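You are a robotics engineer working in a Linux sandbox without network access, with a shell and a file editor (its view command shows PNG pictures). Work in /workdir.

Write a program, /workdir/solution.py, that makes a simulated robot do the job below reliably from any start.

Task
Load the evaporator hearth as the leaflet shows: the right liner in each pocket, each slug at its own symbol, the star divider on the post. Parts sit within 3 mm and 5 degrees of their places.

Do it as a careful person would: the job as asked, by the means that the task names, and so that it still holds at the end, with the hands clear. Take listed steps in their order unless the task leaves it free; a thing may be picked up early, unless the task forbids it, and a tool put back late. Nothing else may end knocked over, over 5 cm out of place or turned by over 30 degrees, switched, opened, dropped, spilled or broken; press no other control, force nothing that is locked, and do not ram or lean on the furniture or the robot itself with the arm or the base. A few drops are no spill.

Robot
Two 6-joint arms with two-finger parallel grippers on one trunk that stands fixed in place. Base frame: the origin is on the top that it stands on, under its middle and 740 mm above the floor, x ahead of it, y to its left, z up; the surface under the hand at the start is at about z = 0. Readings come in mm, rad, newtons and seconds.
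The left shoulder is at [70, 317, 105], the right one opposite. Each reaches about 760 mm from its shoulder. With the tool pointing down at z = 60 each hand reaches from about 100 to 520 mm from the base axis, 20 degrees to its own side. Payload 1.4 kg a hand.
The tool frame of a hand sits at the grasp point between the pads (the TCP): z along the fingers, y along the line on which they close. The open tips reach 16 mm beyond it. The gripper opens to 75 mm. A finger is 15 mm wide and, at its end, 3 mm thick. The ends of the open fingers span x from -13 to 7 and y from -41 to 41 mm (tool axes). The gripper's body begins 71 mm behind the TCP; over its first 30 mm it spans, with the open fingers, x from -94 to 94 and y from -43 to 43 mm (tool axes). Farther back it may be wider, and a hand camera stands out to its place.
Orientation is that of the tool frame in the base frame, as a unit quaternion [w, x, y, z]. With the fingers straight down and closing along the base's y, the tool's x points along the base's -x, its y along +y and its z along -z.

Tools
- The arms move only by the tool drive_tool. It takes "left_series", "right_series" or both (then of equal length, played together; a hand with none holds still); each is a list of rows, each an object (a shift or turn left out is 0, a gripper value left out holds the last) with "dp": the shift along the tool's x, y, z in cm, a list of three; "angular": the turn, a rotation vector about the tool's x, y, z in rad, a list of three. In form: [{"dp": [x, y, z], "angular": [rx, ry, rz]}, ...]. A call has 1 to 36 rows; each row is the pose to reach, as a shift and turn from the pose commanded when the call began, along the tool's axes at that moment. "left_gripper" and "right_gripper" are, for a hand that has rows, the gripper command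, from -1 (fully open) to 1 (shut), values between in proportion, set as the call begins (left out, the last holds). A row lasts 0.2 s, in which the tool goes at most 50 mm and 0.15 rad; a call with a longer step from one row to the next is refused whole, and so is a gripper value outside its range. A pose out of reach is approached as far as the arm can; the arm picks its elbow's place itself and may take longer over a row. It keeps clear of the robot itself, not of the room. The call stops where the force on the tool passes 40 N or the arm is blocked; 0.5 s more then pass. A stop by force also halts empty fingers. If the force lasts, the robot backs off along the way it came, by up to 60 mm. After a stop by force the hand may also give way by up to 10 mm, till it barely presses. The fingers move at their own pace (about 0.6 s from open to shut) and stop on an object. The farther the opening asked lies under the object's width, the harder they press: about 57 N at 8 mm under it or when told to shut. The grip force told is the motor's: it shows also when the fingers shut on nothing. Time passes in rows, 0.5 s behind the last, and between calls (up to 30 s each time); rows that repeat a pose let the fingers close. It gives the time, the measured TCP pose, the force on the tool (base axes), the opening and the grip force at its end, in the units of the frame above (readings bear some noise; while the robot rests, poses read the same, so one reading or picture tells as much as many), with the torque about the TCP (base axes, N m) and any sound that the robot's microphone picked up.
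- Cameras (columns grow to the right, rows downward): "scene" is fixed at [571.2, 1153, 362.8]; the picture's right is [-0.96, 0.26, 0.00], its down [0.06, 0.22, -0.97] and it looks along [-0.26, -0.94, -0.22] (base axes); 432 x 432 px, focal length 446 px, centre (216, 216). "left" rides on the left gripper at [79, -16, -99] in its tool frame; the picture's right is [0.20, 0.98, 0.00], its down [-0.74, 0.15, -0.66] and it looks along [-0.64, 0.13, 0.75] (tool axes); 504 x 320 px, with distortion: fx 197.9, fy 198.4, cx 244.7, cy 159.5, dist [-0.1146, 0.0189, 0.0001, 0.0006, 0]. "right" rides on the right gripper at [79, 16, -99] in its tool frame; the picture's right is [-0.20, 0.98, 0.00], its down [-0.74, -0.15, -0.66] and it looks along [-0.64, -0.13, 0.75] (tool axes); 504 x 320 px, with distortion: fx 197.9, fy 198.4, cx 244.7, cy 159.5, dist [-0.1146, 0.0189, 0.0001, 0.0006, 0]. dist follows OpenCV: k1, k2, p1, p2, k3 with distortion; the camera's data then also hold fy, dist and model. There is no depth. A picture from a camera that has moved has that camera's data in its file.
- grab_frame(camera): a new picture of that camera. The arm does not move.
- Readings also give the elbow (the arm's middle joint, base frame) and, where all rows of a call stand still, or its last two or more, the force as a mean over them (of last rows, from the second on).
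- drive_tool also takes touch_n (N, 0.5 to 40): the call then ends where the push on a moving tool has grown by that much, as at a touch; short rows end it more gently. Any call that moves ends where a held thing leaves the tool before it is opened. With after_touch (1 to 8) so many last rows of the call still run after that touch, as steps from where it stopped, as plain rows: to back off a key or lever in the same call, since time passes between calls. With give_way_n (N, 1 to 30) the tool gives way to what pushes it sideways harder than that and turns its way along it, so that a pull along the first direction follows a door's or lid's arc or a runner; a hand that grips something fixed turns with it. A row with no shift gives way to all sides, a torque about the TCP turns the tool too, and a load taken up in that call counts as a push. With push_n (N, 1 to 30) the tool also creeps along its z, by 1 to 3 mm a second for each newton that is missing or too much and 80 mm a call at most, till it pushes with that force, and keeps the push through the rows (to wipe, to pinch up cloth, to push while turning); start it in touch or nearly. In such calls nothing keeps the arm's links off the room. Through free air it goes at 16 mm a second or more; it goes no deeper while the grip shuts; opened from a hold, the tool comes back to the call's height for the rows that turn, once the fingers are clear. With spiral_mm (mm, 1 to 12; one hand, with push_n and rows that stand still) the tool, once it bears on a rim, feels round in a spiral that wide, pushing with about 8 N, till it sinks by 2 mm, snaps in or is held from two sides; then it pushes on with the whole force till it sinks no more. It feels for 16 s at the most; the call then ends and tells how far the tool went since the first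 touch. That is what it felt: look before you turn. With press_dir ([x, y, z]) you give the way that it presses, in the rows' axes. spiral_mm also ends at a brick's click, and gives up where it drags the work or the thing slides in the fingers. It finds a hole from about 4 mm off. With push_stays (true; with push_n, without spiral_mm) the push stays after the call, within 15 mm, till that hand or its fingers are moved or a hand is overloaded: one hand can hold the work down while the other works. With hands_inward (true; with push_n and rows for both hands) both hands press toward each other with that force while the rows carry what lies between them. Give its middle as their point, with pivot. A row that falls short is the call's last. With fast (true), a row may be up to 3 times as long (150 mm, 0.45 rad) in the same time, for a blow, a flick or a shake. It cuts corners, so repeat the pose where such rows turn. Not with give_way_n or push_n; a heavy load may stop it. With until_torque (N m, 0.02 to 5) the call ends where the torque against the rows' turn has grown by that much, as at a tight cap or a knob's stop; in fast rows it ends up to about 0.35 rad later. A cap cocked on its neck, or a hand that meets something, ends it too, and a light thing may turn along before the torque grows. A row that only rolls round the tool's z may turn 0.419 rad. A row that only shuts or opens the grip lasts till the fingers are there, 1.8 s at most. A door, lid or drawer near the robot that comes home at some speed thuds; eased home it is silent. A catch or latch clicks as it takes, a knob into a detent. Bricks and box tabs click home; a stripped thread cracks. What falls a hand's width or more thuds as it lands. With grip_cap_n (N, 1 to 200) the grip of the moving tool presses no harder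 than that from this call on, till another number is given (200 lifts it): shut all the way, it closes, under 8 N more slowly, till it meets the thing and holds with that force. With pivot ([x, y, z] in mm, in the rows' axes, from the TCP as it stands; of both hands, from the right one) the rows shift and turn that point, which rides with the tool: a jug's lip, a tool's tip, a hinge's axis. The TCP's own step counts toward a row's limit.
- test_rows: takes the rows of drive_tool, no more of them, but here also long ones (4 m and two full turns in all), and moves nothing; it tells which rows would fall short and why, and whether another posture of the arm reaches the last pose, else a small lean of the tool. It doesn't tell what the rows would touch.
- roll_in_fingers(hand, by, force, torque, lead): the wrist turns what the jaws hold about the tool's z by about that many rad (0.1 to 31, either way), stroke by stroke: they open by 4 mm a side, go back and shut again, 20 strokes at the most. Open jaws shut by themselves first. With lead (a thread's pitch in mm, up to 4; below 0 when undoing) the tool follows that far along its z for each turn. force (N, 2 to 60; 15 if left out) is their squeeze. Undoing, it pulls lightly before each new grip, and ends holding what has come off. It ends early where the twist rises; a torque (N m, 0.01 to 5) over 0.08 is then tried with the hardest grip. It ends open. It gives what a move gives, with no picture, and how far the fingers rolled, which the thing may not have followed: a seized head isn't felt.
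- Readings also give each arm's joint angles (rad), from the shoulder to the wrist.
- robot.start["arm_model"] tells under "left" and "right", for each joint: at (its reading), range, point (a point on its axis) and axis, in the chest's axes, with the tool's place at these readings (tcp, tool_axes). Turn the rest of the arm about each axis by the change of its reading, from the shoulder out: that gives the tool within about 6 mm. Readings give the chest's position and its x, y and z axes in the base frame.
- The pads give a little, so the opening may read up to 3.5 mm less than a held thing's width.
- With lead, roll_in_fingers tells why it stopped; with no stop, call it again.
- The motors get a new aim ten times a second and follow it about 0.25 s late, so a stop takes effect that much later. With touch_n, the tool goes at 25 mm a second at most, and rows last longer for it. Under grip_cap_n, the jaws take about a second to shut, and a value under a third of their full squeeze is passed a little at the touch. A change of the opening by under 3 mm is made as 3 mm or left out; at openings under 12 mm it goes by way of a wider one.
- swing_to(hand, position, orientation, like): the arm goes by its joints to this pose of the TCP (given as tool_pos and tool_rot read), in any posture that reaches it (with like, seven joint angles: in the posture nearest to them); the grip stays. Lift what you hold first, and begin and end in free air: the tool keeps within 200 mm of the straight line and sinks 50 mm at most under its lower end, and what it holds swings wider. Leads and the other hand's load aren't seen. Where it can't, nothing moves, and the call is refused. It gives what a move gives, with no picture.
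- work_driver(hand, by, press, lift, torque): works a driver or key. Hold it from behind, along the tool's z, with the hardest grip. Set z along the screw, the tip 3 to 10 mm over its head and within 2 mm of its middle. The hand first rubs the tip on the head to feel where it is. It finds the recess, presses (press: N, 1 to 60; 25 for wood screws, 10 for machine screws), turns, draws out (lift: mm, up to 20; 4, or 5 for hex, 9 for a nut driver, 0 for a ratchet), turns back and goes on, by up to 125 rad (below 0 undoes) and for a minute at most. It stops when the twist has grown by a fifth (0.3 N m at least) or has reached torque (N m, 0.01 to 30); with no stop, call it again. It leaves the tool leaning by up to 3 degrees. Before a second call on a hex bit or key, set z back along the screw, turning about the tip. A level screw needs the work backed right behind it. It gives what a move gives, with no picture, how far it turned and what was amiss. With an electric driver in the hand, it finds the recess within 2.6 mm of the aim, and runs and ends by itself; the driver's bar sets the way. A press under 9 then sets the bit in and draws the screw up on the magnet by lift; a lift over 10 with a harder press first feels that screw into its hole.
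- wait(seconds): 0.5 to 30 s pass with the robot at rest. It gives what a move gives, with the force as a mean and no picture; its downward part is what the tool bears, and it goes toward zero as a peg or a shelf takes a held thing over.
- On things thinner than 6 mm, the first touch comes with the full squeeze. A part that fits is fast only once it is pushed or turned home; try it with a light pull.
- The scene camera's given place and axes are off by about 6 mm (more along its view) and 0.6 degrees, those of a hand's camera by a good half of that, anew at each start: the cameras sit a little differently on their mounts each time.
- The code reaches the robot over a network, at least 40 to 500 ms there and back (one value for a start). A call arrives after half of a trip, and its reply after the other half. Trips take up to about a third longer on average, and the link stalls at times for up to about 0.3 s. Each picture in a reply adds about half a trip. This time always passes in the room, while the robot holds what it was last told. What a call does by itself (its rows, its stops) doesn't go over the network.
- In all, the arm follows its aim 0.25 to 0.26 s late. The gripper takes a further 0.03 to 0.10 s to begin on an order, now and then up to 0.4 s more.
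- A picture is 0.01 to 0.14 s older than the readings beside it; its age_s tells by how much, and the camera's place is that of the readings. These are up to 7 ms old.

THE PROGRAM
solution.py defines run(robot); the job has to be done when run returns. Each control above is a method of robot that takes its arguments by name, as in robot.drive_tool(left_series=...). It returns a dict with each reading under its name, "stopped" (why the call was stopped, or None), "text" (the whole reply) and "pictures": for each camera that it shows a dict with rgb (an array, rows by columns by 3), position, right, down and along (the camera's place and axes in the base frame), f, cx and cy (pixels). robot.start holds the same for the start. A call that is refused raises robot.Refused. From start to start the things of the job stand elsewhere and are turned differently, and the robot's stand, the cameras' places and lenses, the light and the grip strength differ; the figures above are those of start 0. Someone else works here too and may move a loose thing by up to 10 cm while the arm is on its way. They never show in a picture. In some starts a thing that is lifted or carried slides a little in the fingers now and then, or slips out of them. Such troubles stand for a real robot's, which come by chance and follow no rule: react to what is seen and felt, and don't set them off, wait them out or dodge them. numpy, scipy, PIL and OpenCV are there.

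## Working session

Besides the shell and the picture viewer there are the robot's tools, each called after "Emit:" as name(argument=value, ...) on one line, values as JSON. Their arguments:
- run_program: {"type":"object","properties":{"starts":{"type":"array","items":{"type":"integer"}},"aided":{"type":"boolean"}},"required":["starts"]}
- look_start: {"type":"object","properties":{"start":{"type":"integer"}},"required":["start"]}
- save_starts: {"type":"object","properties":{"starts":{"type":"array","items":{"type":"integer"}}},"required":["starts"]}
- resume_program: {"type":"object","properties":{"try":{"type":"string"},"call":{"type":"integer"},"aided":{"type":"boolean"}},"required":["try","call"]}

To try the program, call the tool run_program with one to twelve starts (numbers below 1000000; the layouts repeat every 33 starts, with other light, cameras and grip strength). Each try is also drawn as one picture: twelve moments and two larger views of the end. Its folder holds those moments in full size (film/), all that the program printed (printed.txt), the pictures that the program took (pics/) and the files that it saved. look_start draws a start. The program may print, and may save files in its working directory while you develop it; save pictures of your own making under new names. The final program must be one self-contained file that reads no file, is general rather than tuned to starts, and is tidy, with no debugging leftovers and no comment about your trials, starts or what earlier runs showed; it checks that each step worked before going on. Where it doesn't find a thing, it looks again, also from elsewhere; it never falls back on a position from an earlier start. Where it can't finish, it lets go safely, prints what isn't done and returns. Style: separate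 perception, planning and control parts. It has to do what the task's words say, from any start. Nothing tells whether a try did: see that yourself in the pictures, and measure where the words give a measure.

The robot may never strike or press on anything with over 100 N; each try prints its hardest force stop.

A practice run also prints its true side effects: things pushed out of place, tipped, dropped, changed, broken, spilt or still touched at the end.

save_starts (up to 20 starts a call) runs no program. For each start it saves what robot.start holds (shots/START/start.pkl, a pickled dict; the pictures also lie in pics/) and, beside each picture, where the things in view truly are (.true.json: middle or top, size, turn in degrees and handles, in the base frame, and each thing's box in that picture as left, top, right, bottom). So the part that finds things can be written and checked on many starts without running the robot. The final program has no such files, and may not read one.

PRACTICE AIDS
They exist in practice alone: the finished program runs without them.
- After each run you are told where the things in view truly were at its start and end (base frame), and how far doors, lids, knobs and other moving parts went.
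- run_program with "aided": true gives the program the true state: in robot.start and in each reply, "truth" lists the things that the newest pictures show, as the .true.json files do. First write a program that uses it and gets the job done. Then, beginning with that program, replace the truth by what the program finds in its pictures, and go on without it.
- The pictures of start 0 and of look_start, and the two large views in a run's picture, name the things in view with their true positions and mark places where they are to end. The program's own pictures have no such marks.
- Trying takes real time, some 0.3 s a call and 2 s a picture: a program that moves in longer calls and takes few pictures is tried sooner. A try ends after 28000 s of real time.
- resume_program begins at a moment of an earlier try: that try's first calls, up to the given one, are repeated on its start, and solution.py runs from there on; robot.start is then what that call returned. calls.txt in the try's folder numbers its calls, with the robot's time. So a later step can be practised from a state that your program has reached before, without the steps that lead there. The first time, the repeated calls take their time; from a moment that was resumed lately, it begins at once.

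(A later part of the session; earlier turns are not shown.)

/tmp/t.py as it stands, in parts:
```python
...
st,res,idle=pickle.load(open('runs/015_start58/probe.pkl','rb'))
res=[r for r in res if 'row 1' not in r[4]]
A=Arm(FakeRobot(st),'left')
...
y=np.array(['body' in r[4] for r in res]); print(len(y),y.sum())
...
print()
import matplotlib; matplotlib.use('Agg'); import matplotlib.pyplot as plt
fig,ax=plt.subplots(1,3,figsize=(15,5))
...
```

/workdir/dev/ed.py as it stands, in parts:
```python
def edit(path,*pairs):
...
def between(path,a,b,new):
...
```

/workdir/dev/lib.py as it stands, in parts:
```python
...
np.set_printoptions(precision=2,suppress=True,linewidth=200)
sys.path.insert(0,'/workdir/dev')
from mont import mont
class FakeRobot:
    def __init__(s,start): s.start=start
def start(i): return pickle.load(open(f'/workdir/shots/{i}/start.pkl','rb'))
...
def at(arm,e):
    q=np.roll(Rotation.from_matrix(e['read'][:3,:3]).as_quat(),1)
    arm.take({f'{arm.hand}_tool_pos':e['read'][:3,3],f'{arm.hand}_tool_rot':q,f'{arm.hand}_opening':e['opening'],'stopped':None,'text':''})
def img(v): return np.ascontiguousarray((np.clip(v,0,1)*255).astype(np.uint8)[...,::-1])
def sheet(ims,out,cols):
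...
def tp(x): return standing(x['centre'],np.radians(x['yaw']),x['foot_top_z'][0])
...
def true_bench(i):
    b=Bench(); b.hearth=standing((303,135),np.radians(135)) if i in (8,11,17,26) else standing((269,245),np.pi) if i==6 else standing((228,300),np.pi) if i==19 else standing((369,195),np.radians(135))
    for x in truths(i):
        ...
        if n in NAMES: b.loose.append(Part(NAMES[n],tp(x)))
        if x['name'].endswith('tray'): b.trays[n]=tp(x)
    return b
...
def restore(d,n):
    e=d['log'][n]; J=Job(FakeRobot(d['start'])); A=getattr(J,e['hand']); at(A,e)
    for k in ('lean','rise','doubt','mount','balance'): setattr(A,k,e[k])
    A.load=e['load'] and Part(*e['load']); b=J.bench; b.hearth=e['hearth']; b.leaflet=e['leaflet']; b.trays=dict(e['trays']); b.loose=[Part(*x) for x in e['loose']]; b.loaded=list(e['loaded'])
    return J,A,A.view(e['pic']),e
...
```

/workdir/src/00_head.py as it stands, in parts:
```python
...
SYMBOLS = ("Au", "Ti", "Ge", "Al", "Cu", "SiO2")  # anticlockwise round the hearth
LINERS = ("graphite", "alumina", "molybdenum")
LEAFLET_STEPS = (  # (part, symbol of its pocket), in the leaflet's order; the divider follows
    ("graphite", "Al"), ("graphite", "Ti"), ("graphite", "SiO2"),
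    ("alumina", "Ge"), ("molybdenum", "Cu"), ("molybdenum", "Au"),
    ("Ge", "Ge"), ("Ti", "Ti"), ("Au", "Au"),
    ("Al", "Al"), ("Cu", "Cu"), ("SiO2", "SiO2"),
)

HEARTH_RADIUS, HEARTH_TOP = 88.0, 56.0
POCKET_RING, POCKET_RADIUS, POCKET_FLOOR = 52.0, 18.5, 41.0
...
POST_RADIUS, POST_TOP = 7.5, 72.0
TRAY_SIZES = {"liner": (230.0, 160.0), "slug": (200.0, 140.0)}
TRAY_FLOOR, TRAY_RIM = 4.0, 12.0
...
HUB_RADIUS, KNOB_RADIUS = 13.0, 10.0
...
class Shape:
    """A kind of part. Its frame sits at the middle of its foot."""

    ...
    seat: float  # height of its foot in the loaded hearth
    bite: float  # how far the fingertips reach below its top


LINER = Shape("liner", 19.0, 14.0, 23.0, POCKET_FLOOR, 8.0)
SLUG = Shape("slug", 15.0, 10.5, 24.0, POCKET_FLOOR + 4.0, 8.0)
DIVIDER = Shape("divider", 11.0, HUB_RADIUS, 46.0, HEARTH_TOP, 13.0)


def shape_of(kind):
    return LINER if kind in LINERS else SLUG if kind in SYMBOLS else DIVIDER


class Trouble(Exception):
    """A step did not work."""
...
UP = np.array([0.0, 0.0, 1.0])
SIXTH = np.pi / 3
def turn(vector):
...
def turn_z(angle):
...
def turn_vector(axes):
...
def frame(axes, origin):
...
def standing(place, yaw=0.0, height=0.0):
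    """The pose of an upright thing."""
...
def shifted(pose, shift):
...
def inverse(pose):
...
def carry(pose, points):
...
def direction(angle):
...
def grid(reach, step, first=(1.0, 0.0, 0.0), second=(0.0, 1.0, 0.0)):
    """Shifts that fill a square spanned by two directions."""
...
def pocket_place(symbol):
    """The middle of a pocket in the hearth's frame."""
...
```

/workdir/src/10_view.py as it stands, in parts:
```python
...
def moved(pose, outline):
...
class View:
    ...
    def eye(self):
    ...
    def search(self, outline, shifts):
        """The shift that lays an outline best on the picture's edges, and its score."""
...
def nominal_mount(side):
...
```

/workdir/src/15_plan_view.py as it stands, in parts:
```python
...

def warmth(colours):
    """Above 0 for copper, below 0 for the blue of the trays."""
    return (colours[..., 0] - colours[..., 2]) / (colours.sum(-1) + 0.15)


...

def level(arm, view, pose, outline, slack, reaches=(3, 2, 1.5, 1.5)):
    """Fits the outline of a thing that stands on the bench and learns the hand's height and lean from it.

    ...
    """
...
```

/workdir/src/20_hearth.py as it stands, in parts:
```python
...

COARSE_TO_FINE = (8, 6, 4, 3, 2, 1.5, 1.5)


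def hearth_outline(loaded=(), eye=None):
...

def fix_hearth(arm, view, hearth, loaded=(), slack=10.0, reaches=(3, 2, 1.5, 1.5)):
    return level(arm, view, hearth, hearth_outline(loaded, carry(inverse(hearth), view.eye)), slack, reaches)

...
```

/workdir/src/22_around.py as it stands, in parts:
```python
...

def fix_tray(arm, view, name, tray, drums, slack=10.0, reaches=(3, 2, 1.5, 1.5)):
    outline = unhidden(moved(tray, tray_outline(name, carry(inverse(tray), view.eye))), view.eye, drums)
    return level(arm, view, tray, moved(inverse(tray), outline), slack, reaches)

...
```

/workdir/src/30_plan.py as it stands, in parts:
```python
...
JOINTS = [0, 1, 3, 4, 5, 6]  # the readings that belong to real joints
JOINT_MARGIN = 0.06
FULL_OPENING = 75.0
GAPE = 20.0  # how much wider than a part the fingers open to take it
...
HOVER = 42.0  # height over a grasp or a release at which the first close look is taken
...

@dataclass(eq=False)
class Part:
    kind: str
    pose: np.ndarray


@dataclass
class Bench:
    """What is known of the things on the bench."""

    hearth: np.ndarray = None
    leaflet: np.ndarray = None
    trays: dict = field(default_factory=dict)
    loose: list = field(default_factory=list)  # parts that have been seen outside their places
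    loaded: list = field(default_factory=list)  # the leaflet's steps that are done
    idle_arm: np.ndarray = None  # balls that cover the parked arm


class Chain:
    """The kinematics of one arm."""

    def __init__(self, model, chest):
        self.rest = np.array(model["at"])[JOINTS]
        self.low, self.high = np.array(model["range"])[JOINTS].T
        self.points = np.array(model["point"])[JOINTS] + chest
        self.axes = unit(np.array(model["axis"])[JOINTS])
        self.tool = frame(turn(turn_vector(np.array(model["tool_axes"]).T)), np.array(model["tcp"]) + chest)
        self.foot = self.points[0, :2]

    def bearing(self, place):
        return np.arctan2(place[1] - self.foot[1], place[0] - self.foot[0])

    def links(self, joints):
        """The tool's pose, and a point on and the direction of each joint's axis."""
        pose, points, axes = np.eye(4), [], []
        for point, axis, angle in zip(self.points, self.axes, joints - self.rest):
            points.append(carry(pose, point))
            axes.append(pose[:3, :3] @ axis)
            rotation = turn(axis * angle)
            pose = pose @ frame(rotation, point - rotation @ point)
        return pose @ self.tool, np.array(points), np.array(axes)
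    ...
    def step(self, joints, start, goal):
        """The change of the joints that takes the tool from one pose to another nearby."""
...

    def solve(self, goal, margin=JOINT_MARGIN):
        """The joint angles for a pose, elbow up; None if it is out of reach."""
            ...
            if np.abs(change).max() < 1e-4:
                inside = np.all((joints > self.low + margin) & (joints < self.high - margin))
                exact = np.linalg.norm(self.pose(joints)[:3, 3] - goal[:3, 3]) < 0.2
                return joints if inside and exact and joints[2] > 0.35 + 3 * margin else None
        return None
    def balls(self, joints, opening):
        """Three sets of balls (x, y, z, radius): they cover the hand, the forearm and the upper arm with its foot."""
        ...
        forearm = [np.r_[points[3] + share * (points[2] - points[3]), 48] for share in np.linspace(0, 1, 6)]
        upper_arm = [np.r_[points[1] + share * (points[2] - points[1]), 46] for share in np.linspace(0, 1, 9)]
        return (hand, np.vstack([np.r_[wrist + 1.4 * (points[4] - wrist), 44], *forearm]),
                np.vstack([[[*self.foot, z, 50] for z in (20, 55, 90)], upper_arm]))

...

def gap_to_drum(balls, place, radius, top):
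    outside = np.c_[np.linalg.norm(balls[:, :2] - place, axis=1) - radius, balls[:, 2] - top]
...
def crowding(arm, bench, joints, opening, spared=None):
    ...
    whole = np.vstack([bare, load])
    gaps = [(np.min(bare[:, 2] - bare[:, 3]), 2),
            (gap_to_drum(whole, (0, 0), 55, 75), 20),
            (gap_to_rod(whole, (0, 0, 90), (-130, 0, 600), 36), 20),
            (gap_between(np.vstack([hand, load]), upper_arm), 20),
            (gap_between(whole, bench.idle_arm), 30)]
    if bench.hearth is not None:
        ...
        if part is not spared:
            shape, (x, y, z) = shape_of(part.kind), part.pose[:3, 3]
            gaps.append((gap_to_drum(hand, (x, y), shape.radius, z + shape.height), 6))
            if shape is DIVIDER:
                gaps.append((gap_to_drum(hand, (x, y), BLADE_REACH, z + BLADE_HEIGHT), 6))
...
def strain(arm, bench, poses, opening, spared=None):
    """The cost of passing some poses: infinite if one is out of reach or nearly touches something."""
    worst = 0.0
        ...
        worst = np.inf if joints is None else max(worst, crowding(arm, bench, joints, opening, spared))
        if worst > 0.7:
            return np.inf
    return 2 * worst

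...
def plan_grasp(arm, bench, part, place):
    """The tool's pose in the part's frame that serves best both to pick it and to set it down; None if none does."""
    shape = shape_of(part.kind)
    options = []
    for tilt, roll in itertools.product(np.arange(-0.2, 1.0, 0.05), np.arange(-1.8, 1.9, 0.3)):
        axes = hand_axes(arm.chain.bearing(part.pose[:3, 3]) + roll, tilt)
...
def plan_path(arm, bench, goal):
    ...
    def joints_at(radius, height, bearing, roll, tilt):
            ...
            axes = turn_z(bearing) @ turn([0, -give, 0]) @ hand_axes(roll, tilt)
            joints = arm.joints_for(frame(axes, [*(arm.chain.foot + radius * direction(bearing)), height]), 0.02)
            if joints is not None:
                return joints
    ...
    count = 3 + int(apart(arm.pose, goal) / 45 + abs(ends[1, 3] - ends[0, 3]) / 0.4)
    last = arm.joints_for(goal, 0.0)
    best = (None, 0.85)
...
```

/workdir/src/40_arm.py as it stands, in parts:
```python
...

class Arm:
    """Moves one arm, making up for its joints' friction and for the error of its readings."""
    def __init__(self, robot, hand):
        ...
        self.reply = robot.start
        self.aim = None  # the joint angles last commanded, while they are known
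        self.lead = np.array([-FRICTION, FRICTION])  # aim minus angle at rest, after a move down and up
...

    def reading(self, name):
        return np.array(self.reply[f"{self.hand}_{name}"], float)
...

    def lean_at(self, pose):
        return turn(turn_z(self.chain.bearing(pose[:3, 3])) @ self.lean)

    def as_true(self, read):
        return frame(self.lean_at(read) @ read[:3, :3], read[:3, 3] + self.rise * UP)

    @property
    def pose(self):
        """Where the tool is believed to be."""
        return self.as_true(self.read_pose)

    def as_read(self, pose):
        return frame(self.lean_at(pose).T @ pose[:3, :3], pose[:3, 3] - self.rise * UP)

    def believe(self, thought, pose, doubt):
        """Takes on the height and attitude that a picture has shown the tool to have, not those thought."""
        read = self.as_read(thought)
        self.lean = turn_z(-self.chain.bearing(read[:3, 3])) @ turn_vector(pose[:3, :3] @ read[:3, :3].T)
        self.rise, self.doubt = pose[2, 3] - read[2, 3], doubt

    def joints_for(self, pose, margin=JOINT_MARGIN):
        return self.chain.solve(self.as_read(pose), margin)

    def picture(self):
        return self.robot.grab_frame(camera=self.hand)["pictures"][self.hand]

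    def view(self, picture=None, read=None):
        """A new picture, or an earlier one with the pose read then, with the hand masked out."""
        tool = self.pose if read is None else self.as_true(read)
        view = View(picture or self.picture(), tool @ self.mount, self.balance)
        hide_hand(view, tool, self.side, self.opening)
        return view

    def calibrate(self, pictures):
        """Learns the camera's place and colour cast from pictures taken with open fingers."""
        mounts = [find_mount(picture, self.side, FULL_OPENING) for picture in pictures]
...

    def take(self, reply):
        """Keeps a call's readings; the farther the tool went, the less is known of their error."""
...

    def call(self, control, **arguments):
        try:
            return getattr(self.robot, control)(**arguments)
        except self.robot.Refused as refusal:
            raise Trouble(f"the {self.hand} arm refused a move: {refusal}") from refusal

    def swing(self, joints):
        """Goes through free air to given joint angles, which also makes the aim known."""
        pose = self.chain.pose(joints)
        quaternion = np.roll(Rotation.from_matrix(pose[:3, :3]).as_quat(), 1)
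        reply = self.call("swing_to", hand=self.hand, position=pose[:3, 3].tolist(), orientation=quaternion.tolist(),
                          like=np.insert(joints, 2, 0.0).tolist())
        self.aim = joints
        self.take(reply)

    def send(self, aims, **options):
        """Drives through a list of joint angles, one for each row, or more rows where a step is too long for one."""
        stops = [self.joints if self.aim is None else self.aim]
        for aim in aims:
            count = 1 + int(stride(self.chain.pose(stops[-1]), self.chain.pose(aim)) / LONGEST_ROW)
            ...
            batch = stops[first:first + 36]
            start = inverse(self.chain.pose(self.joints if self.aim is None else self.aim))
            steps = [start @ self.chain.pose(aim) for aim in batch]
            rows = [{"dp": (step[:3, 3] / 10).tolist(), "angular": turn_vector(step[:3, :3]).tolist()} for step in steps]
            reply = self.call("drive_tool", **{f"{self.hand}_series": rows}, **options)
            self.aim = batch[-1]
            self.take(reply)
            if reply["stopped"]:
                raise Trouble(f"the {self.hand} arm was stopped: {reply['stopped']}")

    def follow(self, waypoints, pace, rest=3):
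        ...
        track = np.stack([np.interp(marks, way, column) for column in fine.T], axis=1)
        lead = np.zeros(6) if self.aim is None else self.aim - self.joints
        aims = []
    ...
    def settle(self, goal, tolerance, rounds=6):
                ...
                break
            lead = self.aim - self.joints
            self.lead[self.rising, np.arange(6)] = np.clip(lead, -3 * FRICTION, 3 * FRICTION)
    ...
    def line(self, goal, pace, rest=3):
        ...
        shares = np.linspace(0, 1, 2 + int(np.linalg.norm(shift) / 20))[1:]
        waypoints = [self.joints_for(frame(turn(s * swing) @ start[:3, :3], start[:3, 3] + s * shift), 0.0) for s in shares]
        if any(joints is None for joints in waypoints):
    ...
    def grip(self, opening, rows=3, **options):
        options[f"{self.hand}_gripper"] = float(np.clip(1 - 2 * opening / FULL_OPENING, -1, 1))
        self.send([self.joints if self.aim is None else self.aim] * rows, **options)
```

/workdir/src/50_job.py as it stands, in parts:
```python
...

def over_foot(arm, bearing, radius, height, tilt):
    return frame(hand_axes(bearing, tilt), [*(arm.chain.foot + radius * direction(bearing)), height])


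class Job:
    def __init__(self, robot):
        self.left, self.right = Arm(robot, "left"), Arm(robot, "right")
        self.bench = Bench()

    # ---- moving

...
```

View /workdir/view/a.png

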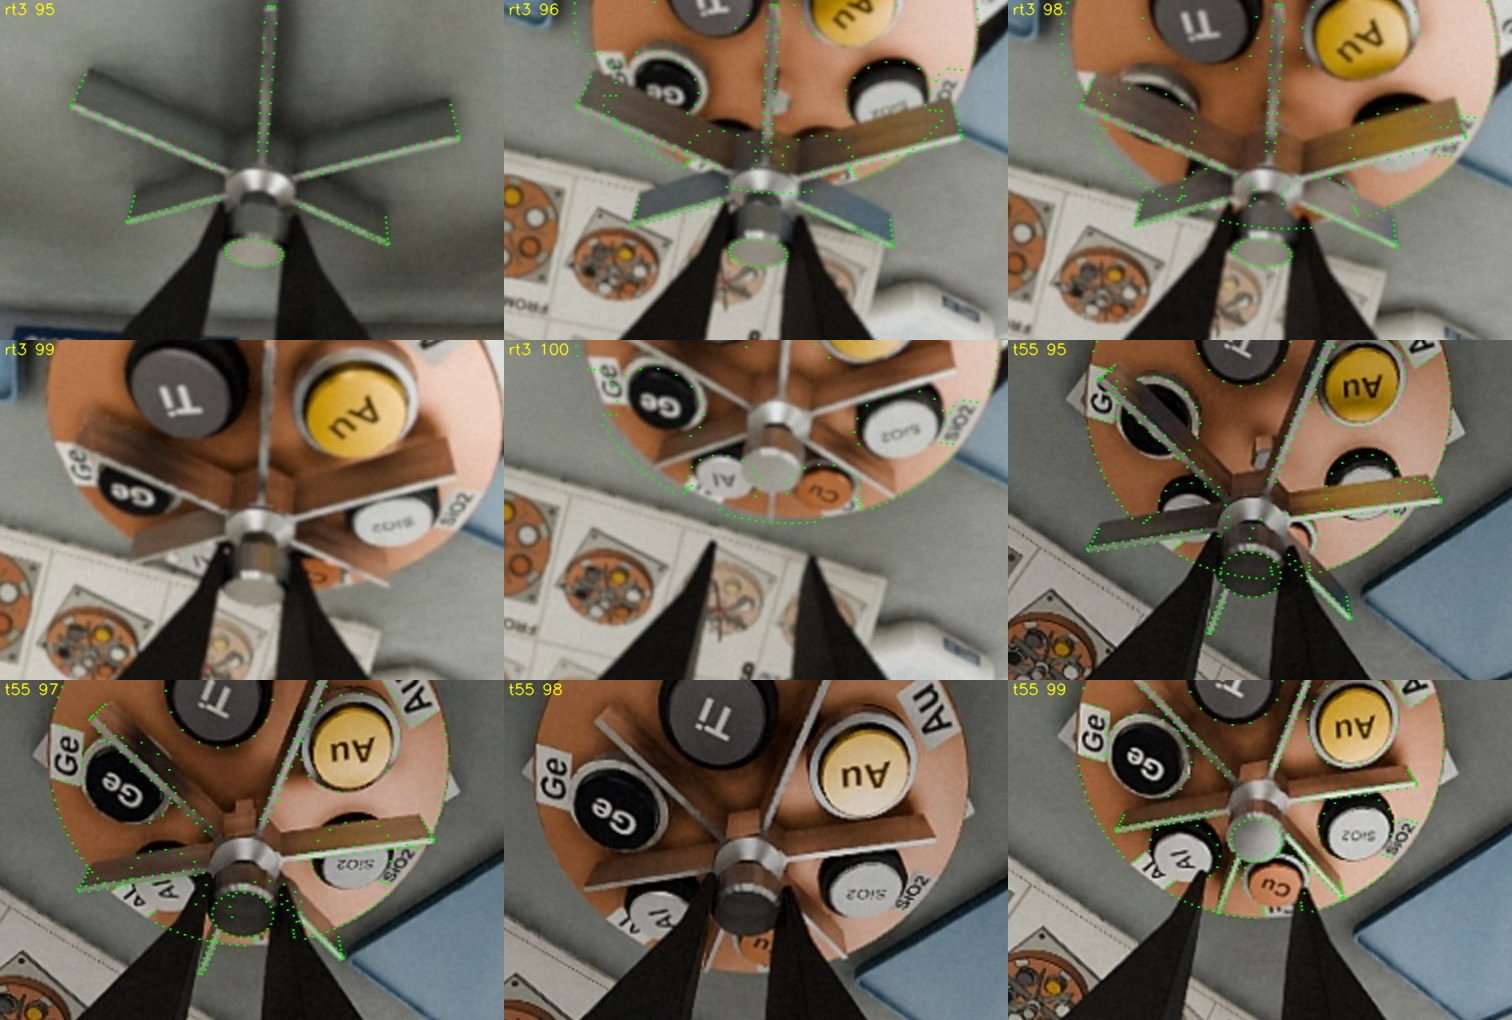

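```bash
cd /workdir && python3 - <<'EOF'
s=open('/tmp/t.py').read()
s=s[:s.index('import matplotlib')]+'''
ims=[]
for z in (30,76,120):
    im=np.full((420,420,3),255,np.uint8); im2=im.copy()
    for k in range(0,420,50):
        for i in (im,im2): cv2.line(i,(k,0),(k,420),(220,220,220)); cv2.line(i,(0,k),(420,k),(220,220,220))
    for r,yy in zip(res,y):
        if abs(r[0][2,3]-z)<1:
            c=(0,0,255) if yy else (0,170,0); p=r[0][:2,3]-A.chain.foot
            cv2.circle(im,(int(50+2*p[0]),int(-2*p[1])),2,c,-1)
            cv2.circle(im2,(int(200+100*r[3]),int(2*np.linalg.norm(carry(r[0],[0,0,-85])[:2]-A.chain.foot)-100)),2,c,-1)
    ims+=[im,im2]
sheet(ims[::2]+ims[1::2],'view/a.png',3)
'''
open('/tmp/t.py','w').write(s)
EOF
python3 /tmp/t.py
```

```text
1783 378
-20 115 71 | -15 126 58 | -10 174 65 | -5 157 55 | 0 183 37 | 5 146 32 | 10 150 20 | 15 163 16 | 20 130 12 | 25 114 10 | 30 114 1 | 35 113 1 | 40 98 0 | 
```

View /workdir/view/a.png

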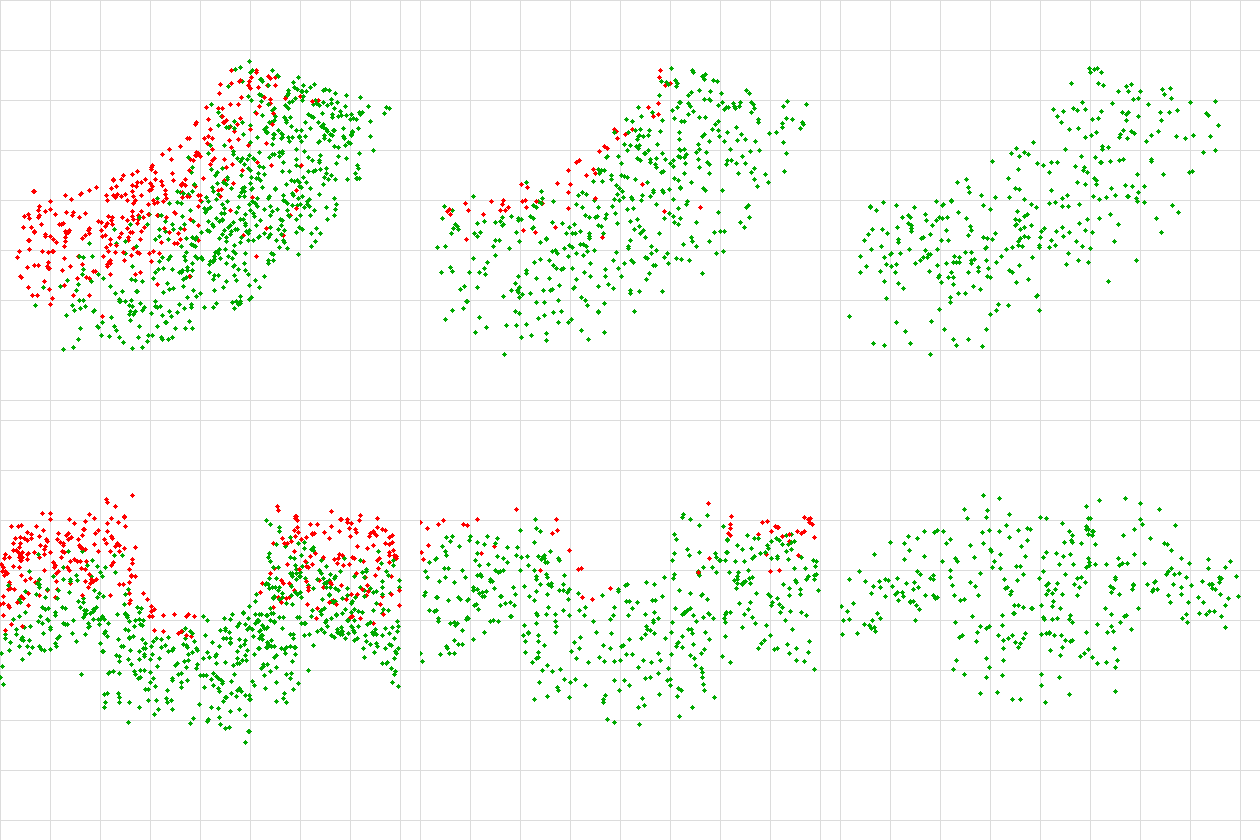

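```bash
cd /workdir && python3 - <<'EOF'
s=open('/tmp/t.py').read()
s=s[:s.index('ims=[]')]+'''
H=np.array([A.chain.balls(r[1],50.)[0] for r in res]); Pz=np.array([r[0] for r in res])
from scipy.optimize import differential_evolution
def gp(x,H=H):
    hl,hx,z,r=x[:4]; d=H[...,:3]-[*A.chain.foot,z]; d=np.stack([np.maximum(np.abs(d[...,0])-hx,0),np.maximum(np.abs(d[...,1])-hl,0),d[...,2]],-1)
    return (np.linalg.norm(d,axis=-1)-H[...,3]).min(1)-r
def loss(x):
    m=np.minimum(gp(x),g+x[4]); return np.sum(np.logaddexp(0,np.where(y,m,-m)/2))
r=differential_evolution(loss,[(0,130),(0,0.001),(-30,60),(0,120),(-10,30)],seed=0,maxiter=60); print(r.x,r.fun)
m=np.minimum(gp(r.x),g+r.x[4])
for lo in range(-20,45,5): k=(m>=lo)&(m<lo+5); print(lo,k.sum(),y[k].sum(),end=' | ')
print()
for i in np.where(y&(m>9))[0]: print((Pz[i,:3,3]-[*A.chain.foot,0]).round(),np.degrees(res[i][2:4]).round(),m[i].round(),re.search(r'short by \\S+',res[i][4])[0])
p=frame(hand_axes(A.chain.bearing([134,198])+np.radians(-68),np.radians(-12)),[134,200,30]); h=A.chain.balls(A.joints_for(p),50.); print(gp(r.x,h[0][None]),gap_between(h[0],h[2]))
'''
open('/tmp/t.py','w').write(s)
EOF
python3 /tmp/t.py
```

```text
1783 378
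-20 115 71 | -15 126 58 | -10 174 65 | -5 157 55 | 0 183 37 | 5 146 32 | 10 150 20 | 15 163 16 | 20 130 12 | 25 114 10 | 30 114 1 | 35 113 1 | 40 98 0 | 
[52.26  0.   11.34 62.05 16.51] 343.29913181896603
-20 39 39 | -15 42 41 | -10 60 51 | -5 118 65 | 0 172 54 | 5 161 15 | 10 144 6 | 15 164 1 | 20 159 0 | 25 115 0 | 30 141 0 | 35 106 0 | 40 76 0 | 
[100. -42.  76.] [ 7. 63.] 17.0 short by 4.0
[107. -49.  30.] [  4. 103.] 10.0 short by 7.0
[131. -51.  30.] [ -15. -110.] 12.0 short by 5.0
[109. -43.  30.] [14. 61.] 15.0 short by 6.0
[ 65. -76.  76.] [ 2. 64.] 10.0 short by 9.0
[ 120. -108.   30.] [ -15. -111.] 15.0 short by 4.0
[ 94. -62.  30.] [12. 65.] 11.0 short by 10.0
[113. -43.  30.] [ 12. 110.] 12.0 short by 6.0
[-5.42] 21.067445070264398
```

```bash
cd /workdir && cat > /tmp/e.py <<'EOF'
import sys; sys.path.insert(0,'/workdir/dev')
from ed import *
edit('src/00_head.py',
('''    bite: float  # how far the fingertips reach below its top
''','''    mouth: float  # height that its foot has to clear on the way there
    bite: float  # how far the fingertips reach below its top
    steepest: float  # the most that the hand may lean to it when seating it
'''),
('''LINER = Shape("liner", 19.0, 14.0, 23.0, POCKET_FLOOR, 8.0)
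SLUG = Shape("slug", 15.0, 10.5, 24.0, POCKET_FLOOR + 4.0, 8.0)
DIVIDER = Shape("divider", 11.0, HUB_RADIUS, 46.0, HEARTH_TOP, 13.0)
''','''LINER = Shape("liner", 19.0, 14.0, 23.0, POCKET_FLOOR, HEARTH_TOP, 8.0, 0.68)
SLUG = Shape("slug", 15.0, 10.5, 24.0, POCKET_FLOOR + 4.0, POCKET_FLOOR + LINER.height, 8.0, 0.58)
DIVIDER = Shape("divider", 12.0, HUB_RADIUS, 46.0, HEARTH_TOP, POST_TOP, 13.0, 0.42)
'''),
('''    return LINER if kind in LINERS else SLUG if kind in SYMBOLS else DIVIDER''',
'''    return LINER if kind in (*LINERS, "liner") else SLUG if kind in (*SYMBOLS, "slug") else DIVIDER'''),
('''LEAFLET_STEPS = (  # (part, symbol of its pocket), in the leaflet's order; the divider follows''','''LEAFLET_STEPS = (  # (part, its place), in the leaflet's order'''),
('''("SiO2", "SiO2"),
''','''("SiO2", "SiO2"),
    ("divider", "post"),
'''))
between('src/15_plan_view.py','def level(',None,'''def level(arm, view, pose, outline, slack):
    """Fits the outline of a thing that stands on the bench and learns the hand's height and lean from it.

    The thing is sought within slack of its pose. Returns its new pose, or None if it isn't there.
    """
    thought = view.pose @ inverse(arm.mount)
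    tool = thought[:3, 3]

    def attempt(lift, reach, doubt):
        start = shifted(pose, lift * UP)
        start = shifted(start, view.search(moved(start, outline), grid(reach, max(1.0, reach / 12)))[0])
        fit = view.fit(moved(start, outline), frame(np.eye(3), tool), [15, 15, *doubt, 0.06],
                       COARSE_TO_FINE[0 if reach > 20 else 1 if reach > 10 else 3:])
        return fit, fit.motion @ start

    fit, found = attempt(0.0, slack, arm.doubt)
    if fit.quality < 0.6:
        afresh = max((attempt(lift, slack + 12, FULL_DOUBT) for lift in (-12, -6, 0, 6, 12)), key=lambda pair: pair[0].quality)
        if afresh[0].quality > max(fit.quality + 0.08, 0.5):
            fit, found = afresh
    level.fit = fit
    if fit.quality < 0.42 or fit.seen < 0.2:
        return None
    righting = turn(np.cross(found[:3, 2], UP))
    mend = frame(righting, tool - righting @ tool)
    mend[2, 3] -= (mend @ found)[2, 3]
    arm.believe(thought, mend @ thought, fit.spread[2:5])
    view.pose = mend @ view.pose
    return mend @ found


''')
edit('src/15_plan_view.py',('''=====

\ndef warmth''','''=====

COARSE_TO_FINE = (8, 6, 4, 3, 2, 1.5, 1.5)  # pixels within which edges are sought, round by round
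FULL_DOUBT = np.array([6.0, 0.06, 0.06])  # of the hand's height and lean, before any picture

\ndef warmth'''))
edit('src/20_hearth.py',('''
COARSE_TO_FINE = (8, 6, 4, 3, 2, 1.5, 1.5)
''',''),('''def fix_hearth(arm, view, hearth, loaded=(), slack=10.0, reaches=(3, 2, 1.5, 1.5)):''','''def fix_hearth(arm, view, hearth, loaded, slack):'''),
('view.eye)), slack, reaches)','view.eye)), slack)'))
edit('src/22_around.py',('drums, slack=10.0, reaches=(3, 2, 1.5, 1.5)):','drums, slack):'),('outline), slack, reaches)','outline), slack)'))

edit('src/30_plan.py',
('JOINT_MARGIN = 0.06\n',''),
('def solve(self, goal, margin=JOINT_MARGIN):','''def leeway(self, joints):
        """How far the joints are from their limits and the elbow from being stretched."""
        return min(np.min(joints - self.low), np.min(self.high - joints), (joints[2] - 0.35) / 3)

    def solve(self, goal):'''),
('''                inside = np.all((joints > self.low + margin) & (joints < self.high - margin))
''',''),
('if inside and exact and joints[2] > 0.35 + 3 * margin else','if exact and self.leeway(joints) > 0 else'),
('(points[2] - points[1]), 46]','(points[2] - points[1]), 38]'),
('''                np.vstack([[[*self.foot, z, 50] for z in (20, 55, 90)], upper_arm]))''','''                np.vstack([plate, [[*self.foot, z, 42] for z in (55, 90)], upper_arm]))'''),
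('''        return (hand, np.vstack([np.r_[wrist''','''        plate = [[*(self.foot + (0, y)), 11, 64] for y in np.linspace(-52, 52, 5)]
        return (hand, np.vstack([np.r_[wrist'''),
('''    gaps = [(np.min(bare[:, 2] - bare[:, 3]), 2),
''','''    gaps = [(arm.chain.leeway(joints), 0.1),
            (np.min(bare[:, 2] - bare[:, 3]), 2),
'''),
('(gap_between(whole, bench.idle_arm), 30)]','(gap_between(whole, arm.neighbour), 40)]'),
('''    """The cost of passing some poses: infinite if one is out of reach or nearly touches something."""''','''    """The cost of passing some poses: it grows as they come near something or near the end of the reach."""'''),
('''        if worst > 0.7:
            return np.inf
    return 2 * worst''','''        if worst >= 1:
            return np.inf
    return worst + 4 * worst ** 3'''),
('np.arange(-0.2, 1.0, 0.05), np.arange(-1.8, 1.9, 0.3)','np.arange(-0.45, 1.0, 0.05), np.arange(-1.8, 1.9, 0.3)'),
('radius * direction(bearing)), height]), 0.02)\n            if joints is not None:','radius * direction(bearing)), height]))\n            if joints is not None and arm.chain.leeway(joints) > 0.04:'),
('last = arm.joints_for(goal, 0.0)','last = arm.joints_for(goal)'),
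('''            shape, (x, y, z) = shape_of(part.kind), part.pose[:3, 3]
            gaps.append((gap_to_drum(hand, (x, y), shape.radius, z + shape.height), 6))
            if shape is DIVIDER:''','''            x, y, z = part.pose[:3, 3]
            gaps.append((gap_to_drum(hand, (x, y), part.shape.radius, z + part.shape.height), 6))
            if part.shape is DIVIDER:'''),
('''    shape = shape_of(part.kind)
    options = []''','''    shape = part.shape
    options = []'''),
)
between('src/30_plan.py','@dataclass(eq=False)\nclass Part','class Chain','''@dataclass(eq=False)
class Part:
    kind: str
    pose: np.ndarray

    @property
    def shape(self):
        return shape_of(self.kind)


@dataclass
class Seat:
    """A place where a part can be set down."""

    holder: str  # "hearth" or a tray's name
    pose: np.ndarray  # the part's pose in the holder's frame
    depth: float  # from the mouth down to the seat


def final_seat(kind, place):
    shape = shape_of(kind)
    return Seat("hearth", standing(pocket_place(place) if place in SYMBOLS else (0, 0), SIXTH / 2, shape.seat), shape.mouth - shape.seat)


@dataclass
class Bench:
    """What is known of the things on the bench."""

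    holders: dict = field(default_factory=dict)  # the poses of the hearth and the trays
    leaflet: np.ndarray = None
    loose: list = field(default_factory=list)  # parts that have been seen outside their places
    loaded: list = field(default_factory=list)  # the leaflet's steps that are done

    @property
    def hearth(self):
        return self.holders.get("hearth")

    def pose_of(self, seat):
        return self.holders[seat.holder] @ seat.pose

    def outside(self, holder, place):
        """How far a place lies outside a holder's edge."""
        local = carry(inverse(self.holders[holder]), [*place[:2], 0.0])[:2]
        if holder == "hearth":
            return np.linalg.norm(local) - HEARTH_RADIUS
        return np.max(np.abs(local) - np.array(TRAY_SIZES[holder]) / 2)

    def holder_near(self, place):
        return min(self.holders, key=lambda holder: self.outside(holder, place))

    def floor_at(self, place):
        holder = self.holder_near(place)
        return 0.0 if self.outside(holder, place) > 0 else HEARTH_TOP if holder == "hearth" else TRAY_FLOOR

    def shift(self, holder, pose):
        """Gives a holder a new pose, and with it the parts on and by it."""
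        for part in self.loose:
            if self.holder_near(part.pose[:3, 3]) == holder:
                part.pose = pose @ inverse(self.holders[holder]) @ part.pose
        self.holders[holder] = pose

    def wanted(self, shape):
        """The kinds of a shape that are still to be loaded."""
        return sorted(step[0] for step in LEAFLET_STEPS if step not in self.loaded and shape_of(step[0]) is shape)


''')
between('src/40_arm.py','class Arm:','    def reading(','''@dataclass
class Lesson:
    """What a picture has shown of the readings' error."""

    read: np.ndarray  # the tool's pose as it was read then
    lean: np.ndarray  # turn from the read to the true tool, in the axes of the arm's plane
    rise: float  # the true tool's height over the read one
    doubt: np.ndarray  # of the rise and of the lean's level parts


class Arm:
    """Moves one arm, making up for its joints' friction and for the error of its readings."""

    def __init__(self, robot, hand):
        self.robot, self.hand, self.side = robot, hand, 1 if hand == "left" else -1
        self.chain = Chain(robot.start["arm_model"][hand], np.array(robot.start["chest position"]))
        self.reply = robot.start
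        self.aim = None  # the joint angles last commanded, while they are known
        self.lead = np.array([-FRICTION, FRICTION])  # aim minus angle at rest, after a move down and up
        self.rising = np.zeros(6, int)
        self.lessons = []
        self.lesson = Lesson(self.read_pose, np.zeros(3), 0.0, FULL_DOUBT)  # the one in use
        self.mount = nominal_mount(self.side)
        self.balance = np.ones(3)
        self.load = None  # the part in the fingers, with its pose in the tool frame
        self.neighbour = None  # balls that cover the other arm where it parks

''')
between('src/40_arm.py','    def lean_at(','    def picture(','''    def lean_at(self, pose):
        return turn(turn_z(self.chain.bearing(pose[:3, 3])) @ self.lesson.lean)

    def as_true(self, read):
        return frame(self.lean_at(read) @ read[:3, :3], read[:3, 3] + self.lesson.rise * UP)

    def as_read(self, pose):
        return frame(self.lean_at(pose).T @ pose[:3, :3], pose[:3, 3] - self.lesson.rise * UP)

    @property
    def pose(self):
        """Where the tool is believed to be."""
        return self.as_true(self.read_pose)

    @property
    def doubt(self):
        """The farther the tool is from where a lesson was learnt, the less that lesson tells."""
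        growth = (stride(self.lesson.read, self.read_pose) + 10) * np.array([0.018, 8e-5, 8e-5])
        return np.minimum(np.hypot(self.lesson.doubt, growth), FULL_DOUBT)

    def believe(self, thought, pose, doubt):
        """Takes on the height and attitude that a picture has shown the tool to have, not those thought."""
        read = self.as_read(thought)
        lean = turn_z(-self.chain.bearing(read[:3, 3])) @ turn_vector(pose[:3, :3] @ read[:3, :3].T)
        self.lesson = Lesson(read, lean, pose[2, 3] - read[2, 3], doubt)
        self.lessons.append(self.lesson)

    def recall(self, pose):
        """Takes up the lesson that was learnt nearest to a pose."""
        self.lesson = min(self.lessons, key=lambda lesson: stride(lesson.read, pose), default=self.lesson)

    def joints_for(self, pose):
        return self.chain.solve(self.as_read(pose))

''')
between('src/40_arm.py','    def take(self','    def send(','''    def call(self, control, **arguments):
        try:
            self.reply = getattr(self.robot, control)(**arguments)
        except self.robot.Refused as refusal:
            raise Trouble(f"the {self.hand} arm refused a move: {refusal}") from refusal
        if self.reply["stopped"] or "out of reach" in self.reply["text"]:
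            self.aim = self.joints
            raise Trouble(f"the {self.hand} arm stopped short: {self.reply['stopped'] or 'out of reach'}")

    def reset(self):
        """In free air, commands the very pose that is read, so that the aim is known exactly."""
        joints = np.clip(self.joints, self.chain.low + 0.03, self.chain.high - 0.03)
        pose = self.chain.pose(joints)
        quaternion = np.roll(Rotation.from_matrix(pose[:3, :3]).as_quat(), 1)
        self.call("swing_to", hand=self.hand, position=pose[:3, 3].tolist(), orientation=quaternion.tolist(),
                  like=np.insert(joints, 2, 0.0).tolist())
        self.aim, self.lead = joints, np.array([-FRICTION, FRICTION])

''')
edit('src/40_arm.py',
('self.aim = None  # the joint angles last commanded, while they are known','self.aim = self.joints  # the joint angles last commanded'),
('stops = [self.joints if self.aim is None else self.aim]','stops = [self.aim]'),
('inverse(self.chain.pose(self.joints if self.aim is None else self.aim))','inverse(self.chain.pose(self.aim))'),
('''            reply = self.call("drive_tool", **{f"{self.hand}_series": rows}, **options)
            self.aim = batch[-1]
            self.take(reply)
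            if reply["stopped"]:
                raise Trouble(f"the {self.hand} arm was stopped: {reply['stopped']}")
''','''            self.call("drive_tool", **{f"{self.hand}_series": rows}, **options)
            self.aim = batch[-1]
'''),
('lead = np.zeros(6) if self.aim is None else self.aim - self.joints','lead = self.aim - self.joints'),
('start[:3, 3] + s * shift), 0.0) for','start[:3, 3] + s * shift)) for'),
('[self.joints if self.aim is None else self.aim] * rows','[self.aim] * rows'))
edit('src/30_plan.py',('''def gap_to_drum(''','''def over_foot(arm, bearing, radius, height, tilt):
    """A pose in the arm's plane."""
    return frame(hand_axes(bearing, tilt), [*(arm.chain.foot + radius * direction(bearing)), height])


def parking_pose(arm):
    return over_foot(arm, 1.5 * arm.side, 250, 200, 0.5)


def gap_to_drum('''))
edit('dev/lib.py',
("    def __init__(s,start): s.start=start","    class Refused(Exception): pass\n    def __init__(s,start): s.start=start"),
("arm.take({f'{arm.hand}_tool_pos':e['read'][:3,3],f'{arm.hand}_tool_rot':q,f'{arm.hand}_opening':e['opening'],'stopped':None,'text':''})","arm.reply=dict(arm.reply); arm.reply.update({f'{arm.hand}_tool_pos':e['read'][:3,3],f'{arm.hand}_tool_rot':q,f'{arm.hand}_opening':e['opening'],'stopped':None,'text':''})\n    if 'joints' in e: arm.reply[f'{arm.hand}_joint angles']=np.insert(e['joints'],2,0)"),
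("b=Bench(); b.hearth=standing(","b=Bench(); b.holders['hearth']=standing("),("standing((228,300),np.pi)","standing((220,300),np.pi)"),("standing((369,195)","standing((368,198)"),
("b.trays[n]=tp(x)","b.holders[n]=tp(x)"),
("    for k in ('lean','rise','doubt','mount','balance'): setattr(A,k,e[k])","    A.mount,A.balance=e['mount'],e['balance']; A.lesson=Lesson(e['read'],e['lean'],e['rise'],e['doubt'])"),
("b.hearth=e['hearth']; b.leaflet=e['leaflet']; b.trays=dict(e['trays']);","b.holders=dict(e['holders']) if 'holders' in e else dict(e['trays'],hearth=e['hearth']); b.leaflet=e['leaflet'];"))
edit('src/50_job.py',('''def over_foot(arm, bearing, radius, height, tilt):
    return frame(hand_axes(bearing, tilt), [*(arm.chain.foot + radius * direction(bearing)), height])


''',''),('''        self.bench = Bench()
''','''        for arm, other in ((self.left, self.right), (self.right, self.left)):
            arm.neighbour = np.vstack(other.chain.balls(other.joints_for(parking_pose(other)), FULL_OPENING))
        self.bench = Bench()
'''))
EOF
python3 /tmp/e.py && cat > dev/p1.py <<'EOF'
exec(open('/workdir/dev/lib.py').read())
def desc(A,b,part,seat):
    t=time.time(); g=plan_grasp(A,b,part,seat)
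    if g is None: return None,'None %.0fs'%(time.time()-t)
    pose=part.pose@g; c=max(crowding(A,b,A.joints_for(p),2*part.shape.radius+GAPE,part) for p in (pose,shifted(pose,HOVER*UP)))
    yaw,rc=plan_release(A,b,part.shape,inverse(g),seat)
    return (c,rc,np.degrees(np.arctan2(-pose[2,0],-pose[2,2]))),'t%.0f r%.0f c%.2f rc%.1f'%(np.degrees(np.arctan2(-pose[2,0],-pose[2,2])),np.degrees(roll_of(A,pose)),c,rc)+(' %.0fs'%(time.time()-t) if time.time()-t>2 else '')
for i in map(int,sys.argv[1:]):
    b=true_bench(i); J=Job(FakeRobot(start(i))); out=[]
    for kind,place in LEAFLET_STEPS:
        ps=[p for p in b.loose if p.kind==kind]
        if not ps: continue
        part=min(ps,key=lambda p:np.linalg.norm(p.pose[:2,3]-J.left.chain.foot))
        r,s=desc(J.left,b,part,b.pose_of(final_seat(kind,place)))
        if kind=='divider' and (r is None or r[2]>24) and 'slug' in b.holders: s+=' R '+desc(J.right,b,part,shifted(b.holders['slug'],4*UP))[1]
        if r is None or r[0]>.45 or r[1]>.8 or r[2]>(24 if kind=='divider' else 34): out.append(f'{kind[:4]}>{place} {s}')
        b.loose.remove(part)
    if out: print(i,' | '.join(out),flush=True)
EOF
(python3 dev/p1.py $(seq 0 16) > /tmp/a.txt & python3 dev/p1.py $(seq 17 32) > /tmp/b.txt; wait); cat /tmp/a.txt /tmp/b.txt
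```

```text
0 divi>post t26 r0 c0.00 rc0.0 R t6 r0 c0.00 rc0.1
3 divi>post t26 r0 c0.00 rc0.0 R t6 r0 c0.00 rc0.0
6 divi>post t29 r0 c0.00 rc0.1 R t6 r0 c0.00 rc0.1
8 divi>post t37 r0 c0.00 rc0.0 R t20 r0 c0.00 rc0.1
9 grap>SiO2 t34 r0 c0.00 rc0.2
10 divi>post t29 r0 c0.00 rc0.1
11 divi>post t43 r0 c0.00 rc0.1 R t9 r0 c0.05 rc0.1
12 divi>post t40 r0 c0.08 rc0.1 R t17 r0 c0.00 rc0.1
14 divi>post t26 r0 c0.00 rc0.0 R t6 r0 c0.00 rc0.0
17 divi>post t37 r0 c0.00 rc0.1 R t11 r0 c0.00 rc0.0
18 divi>post t34 r0 c0.00 rc0.1 R t11 r0 c0.00 rc0.1
19 divi>post t26 r0 c0.00 rc0.3
21 divi>post t34 r0 c0.00 rc0.0 R t9 r0 c0.02 rc0.1
23 divi>post t26 r0 c0.00 rc0.1 R t6 r0 c0.00 rc0.1
25 Cu>Cu t6 r52 c0.55 rc0.0 2s
26 divi>post t52 r17 c0.00 rc0.0 R t6 r-52 c0.09 rc0.1
27 grap>Ti t34 r0 c0.00 rc0.1 | grap>SiO2 t34 r0 c0.04 rc0.1
30 grap>SiO2 t34 r0 c0.10 rc0.2 | divi>post t26 r0 c0.05 rc0.1 R t6 r0 c0.00 rc0.1
```

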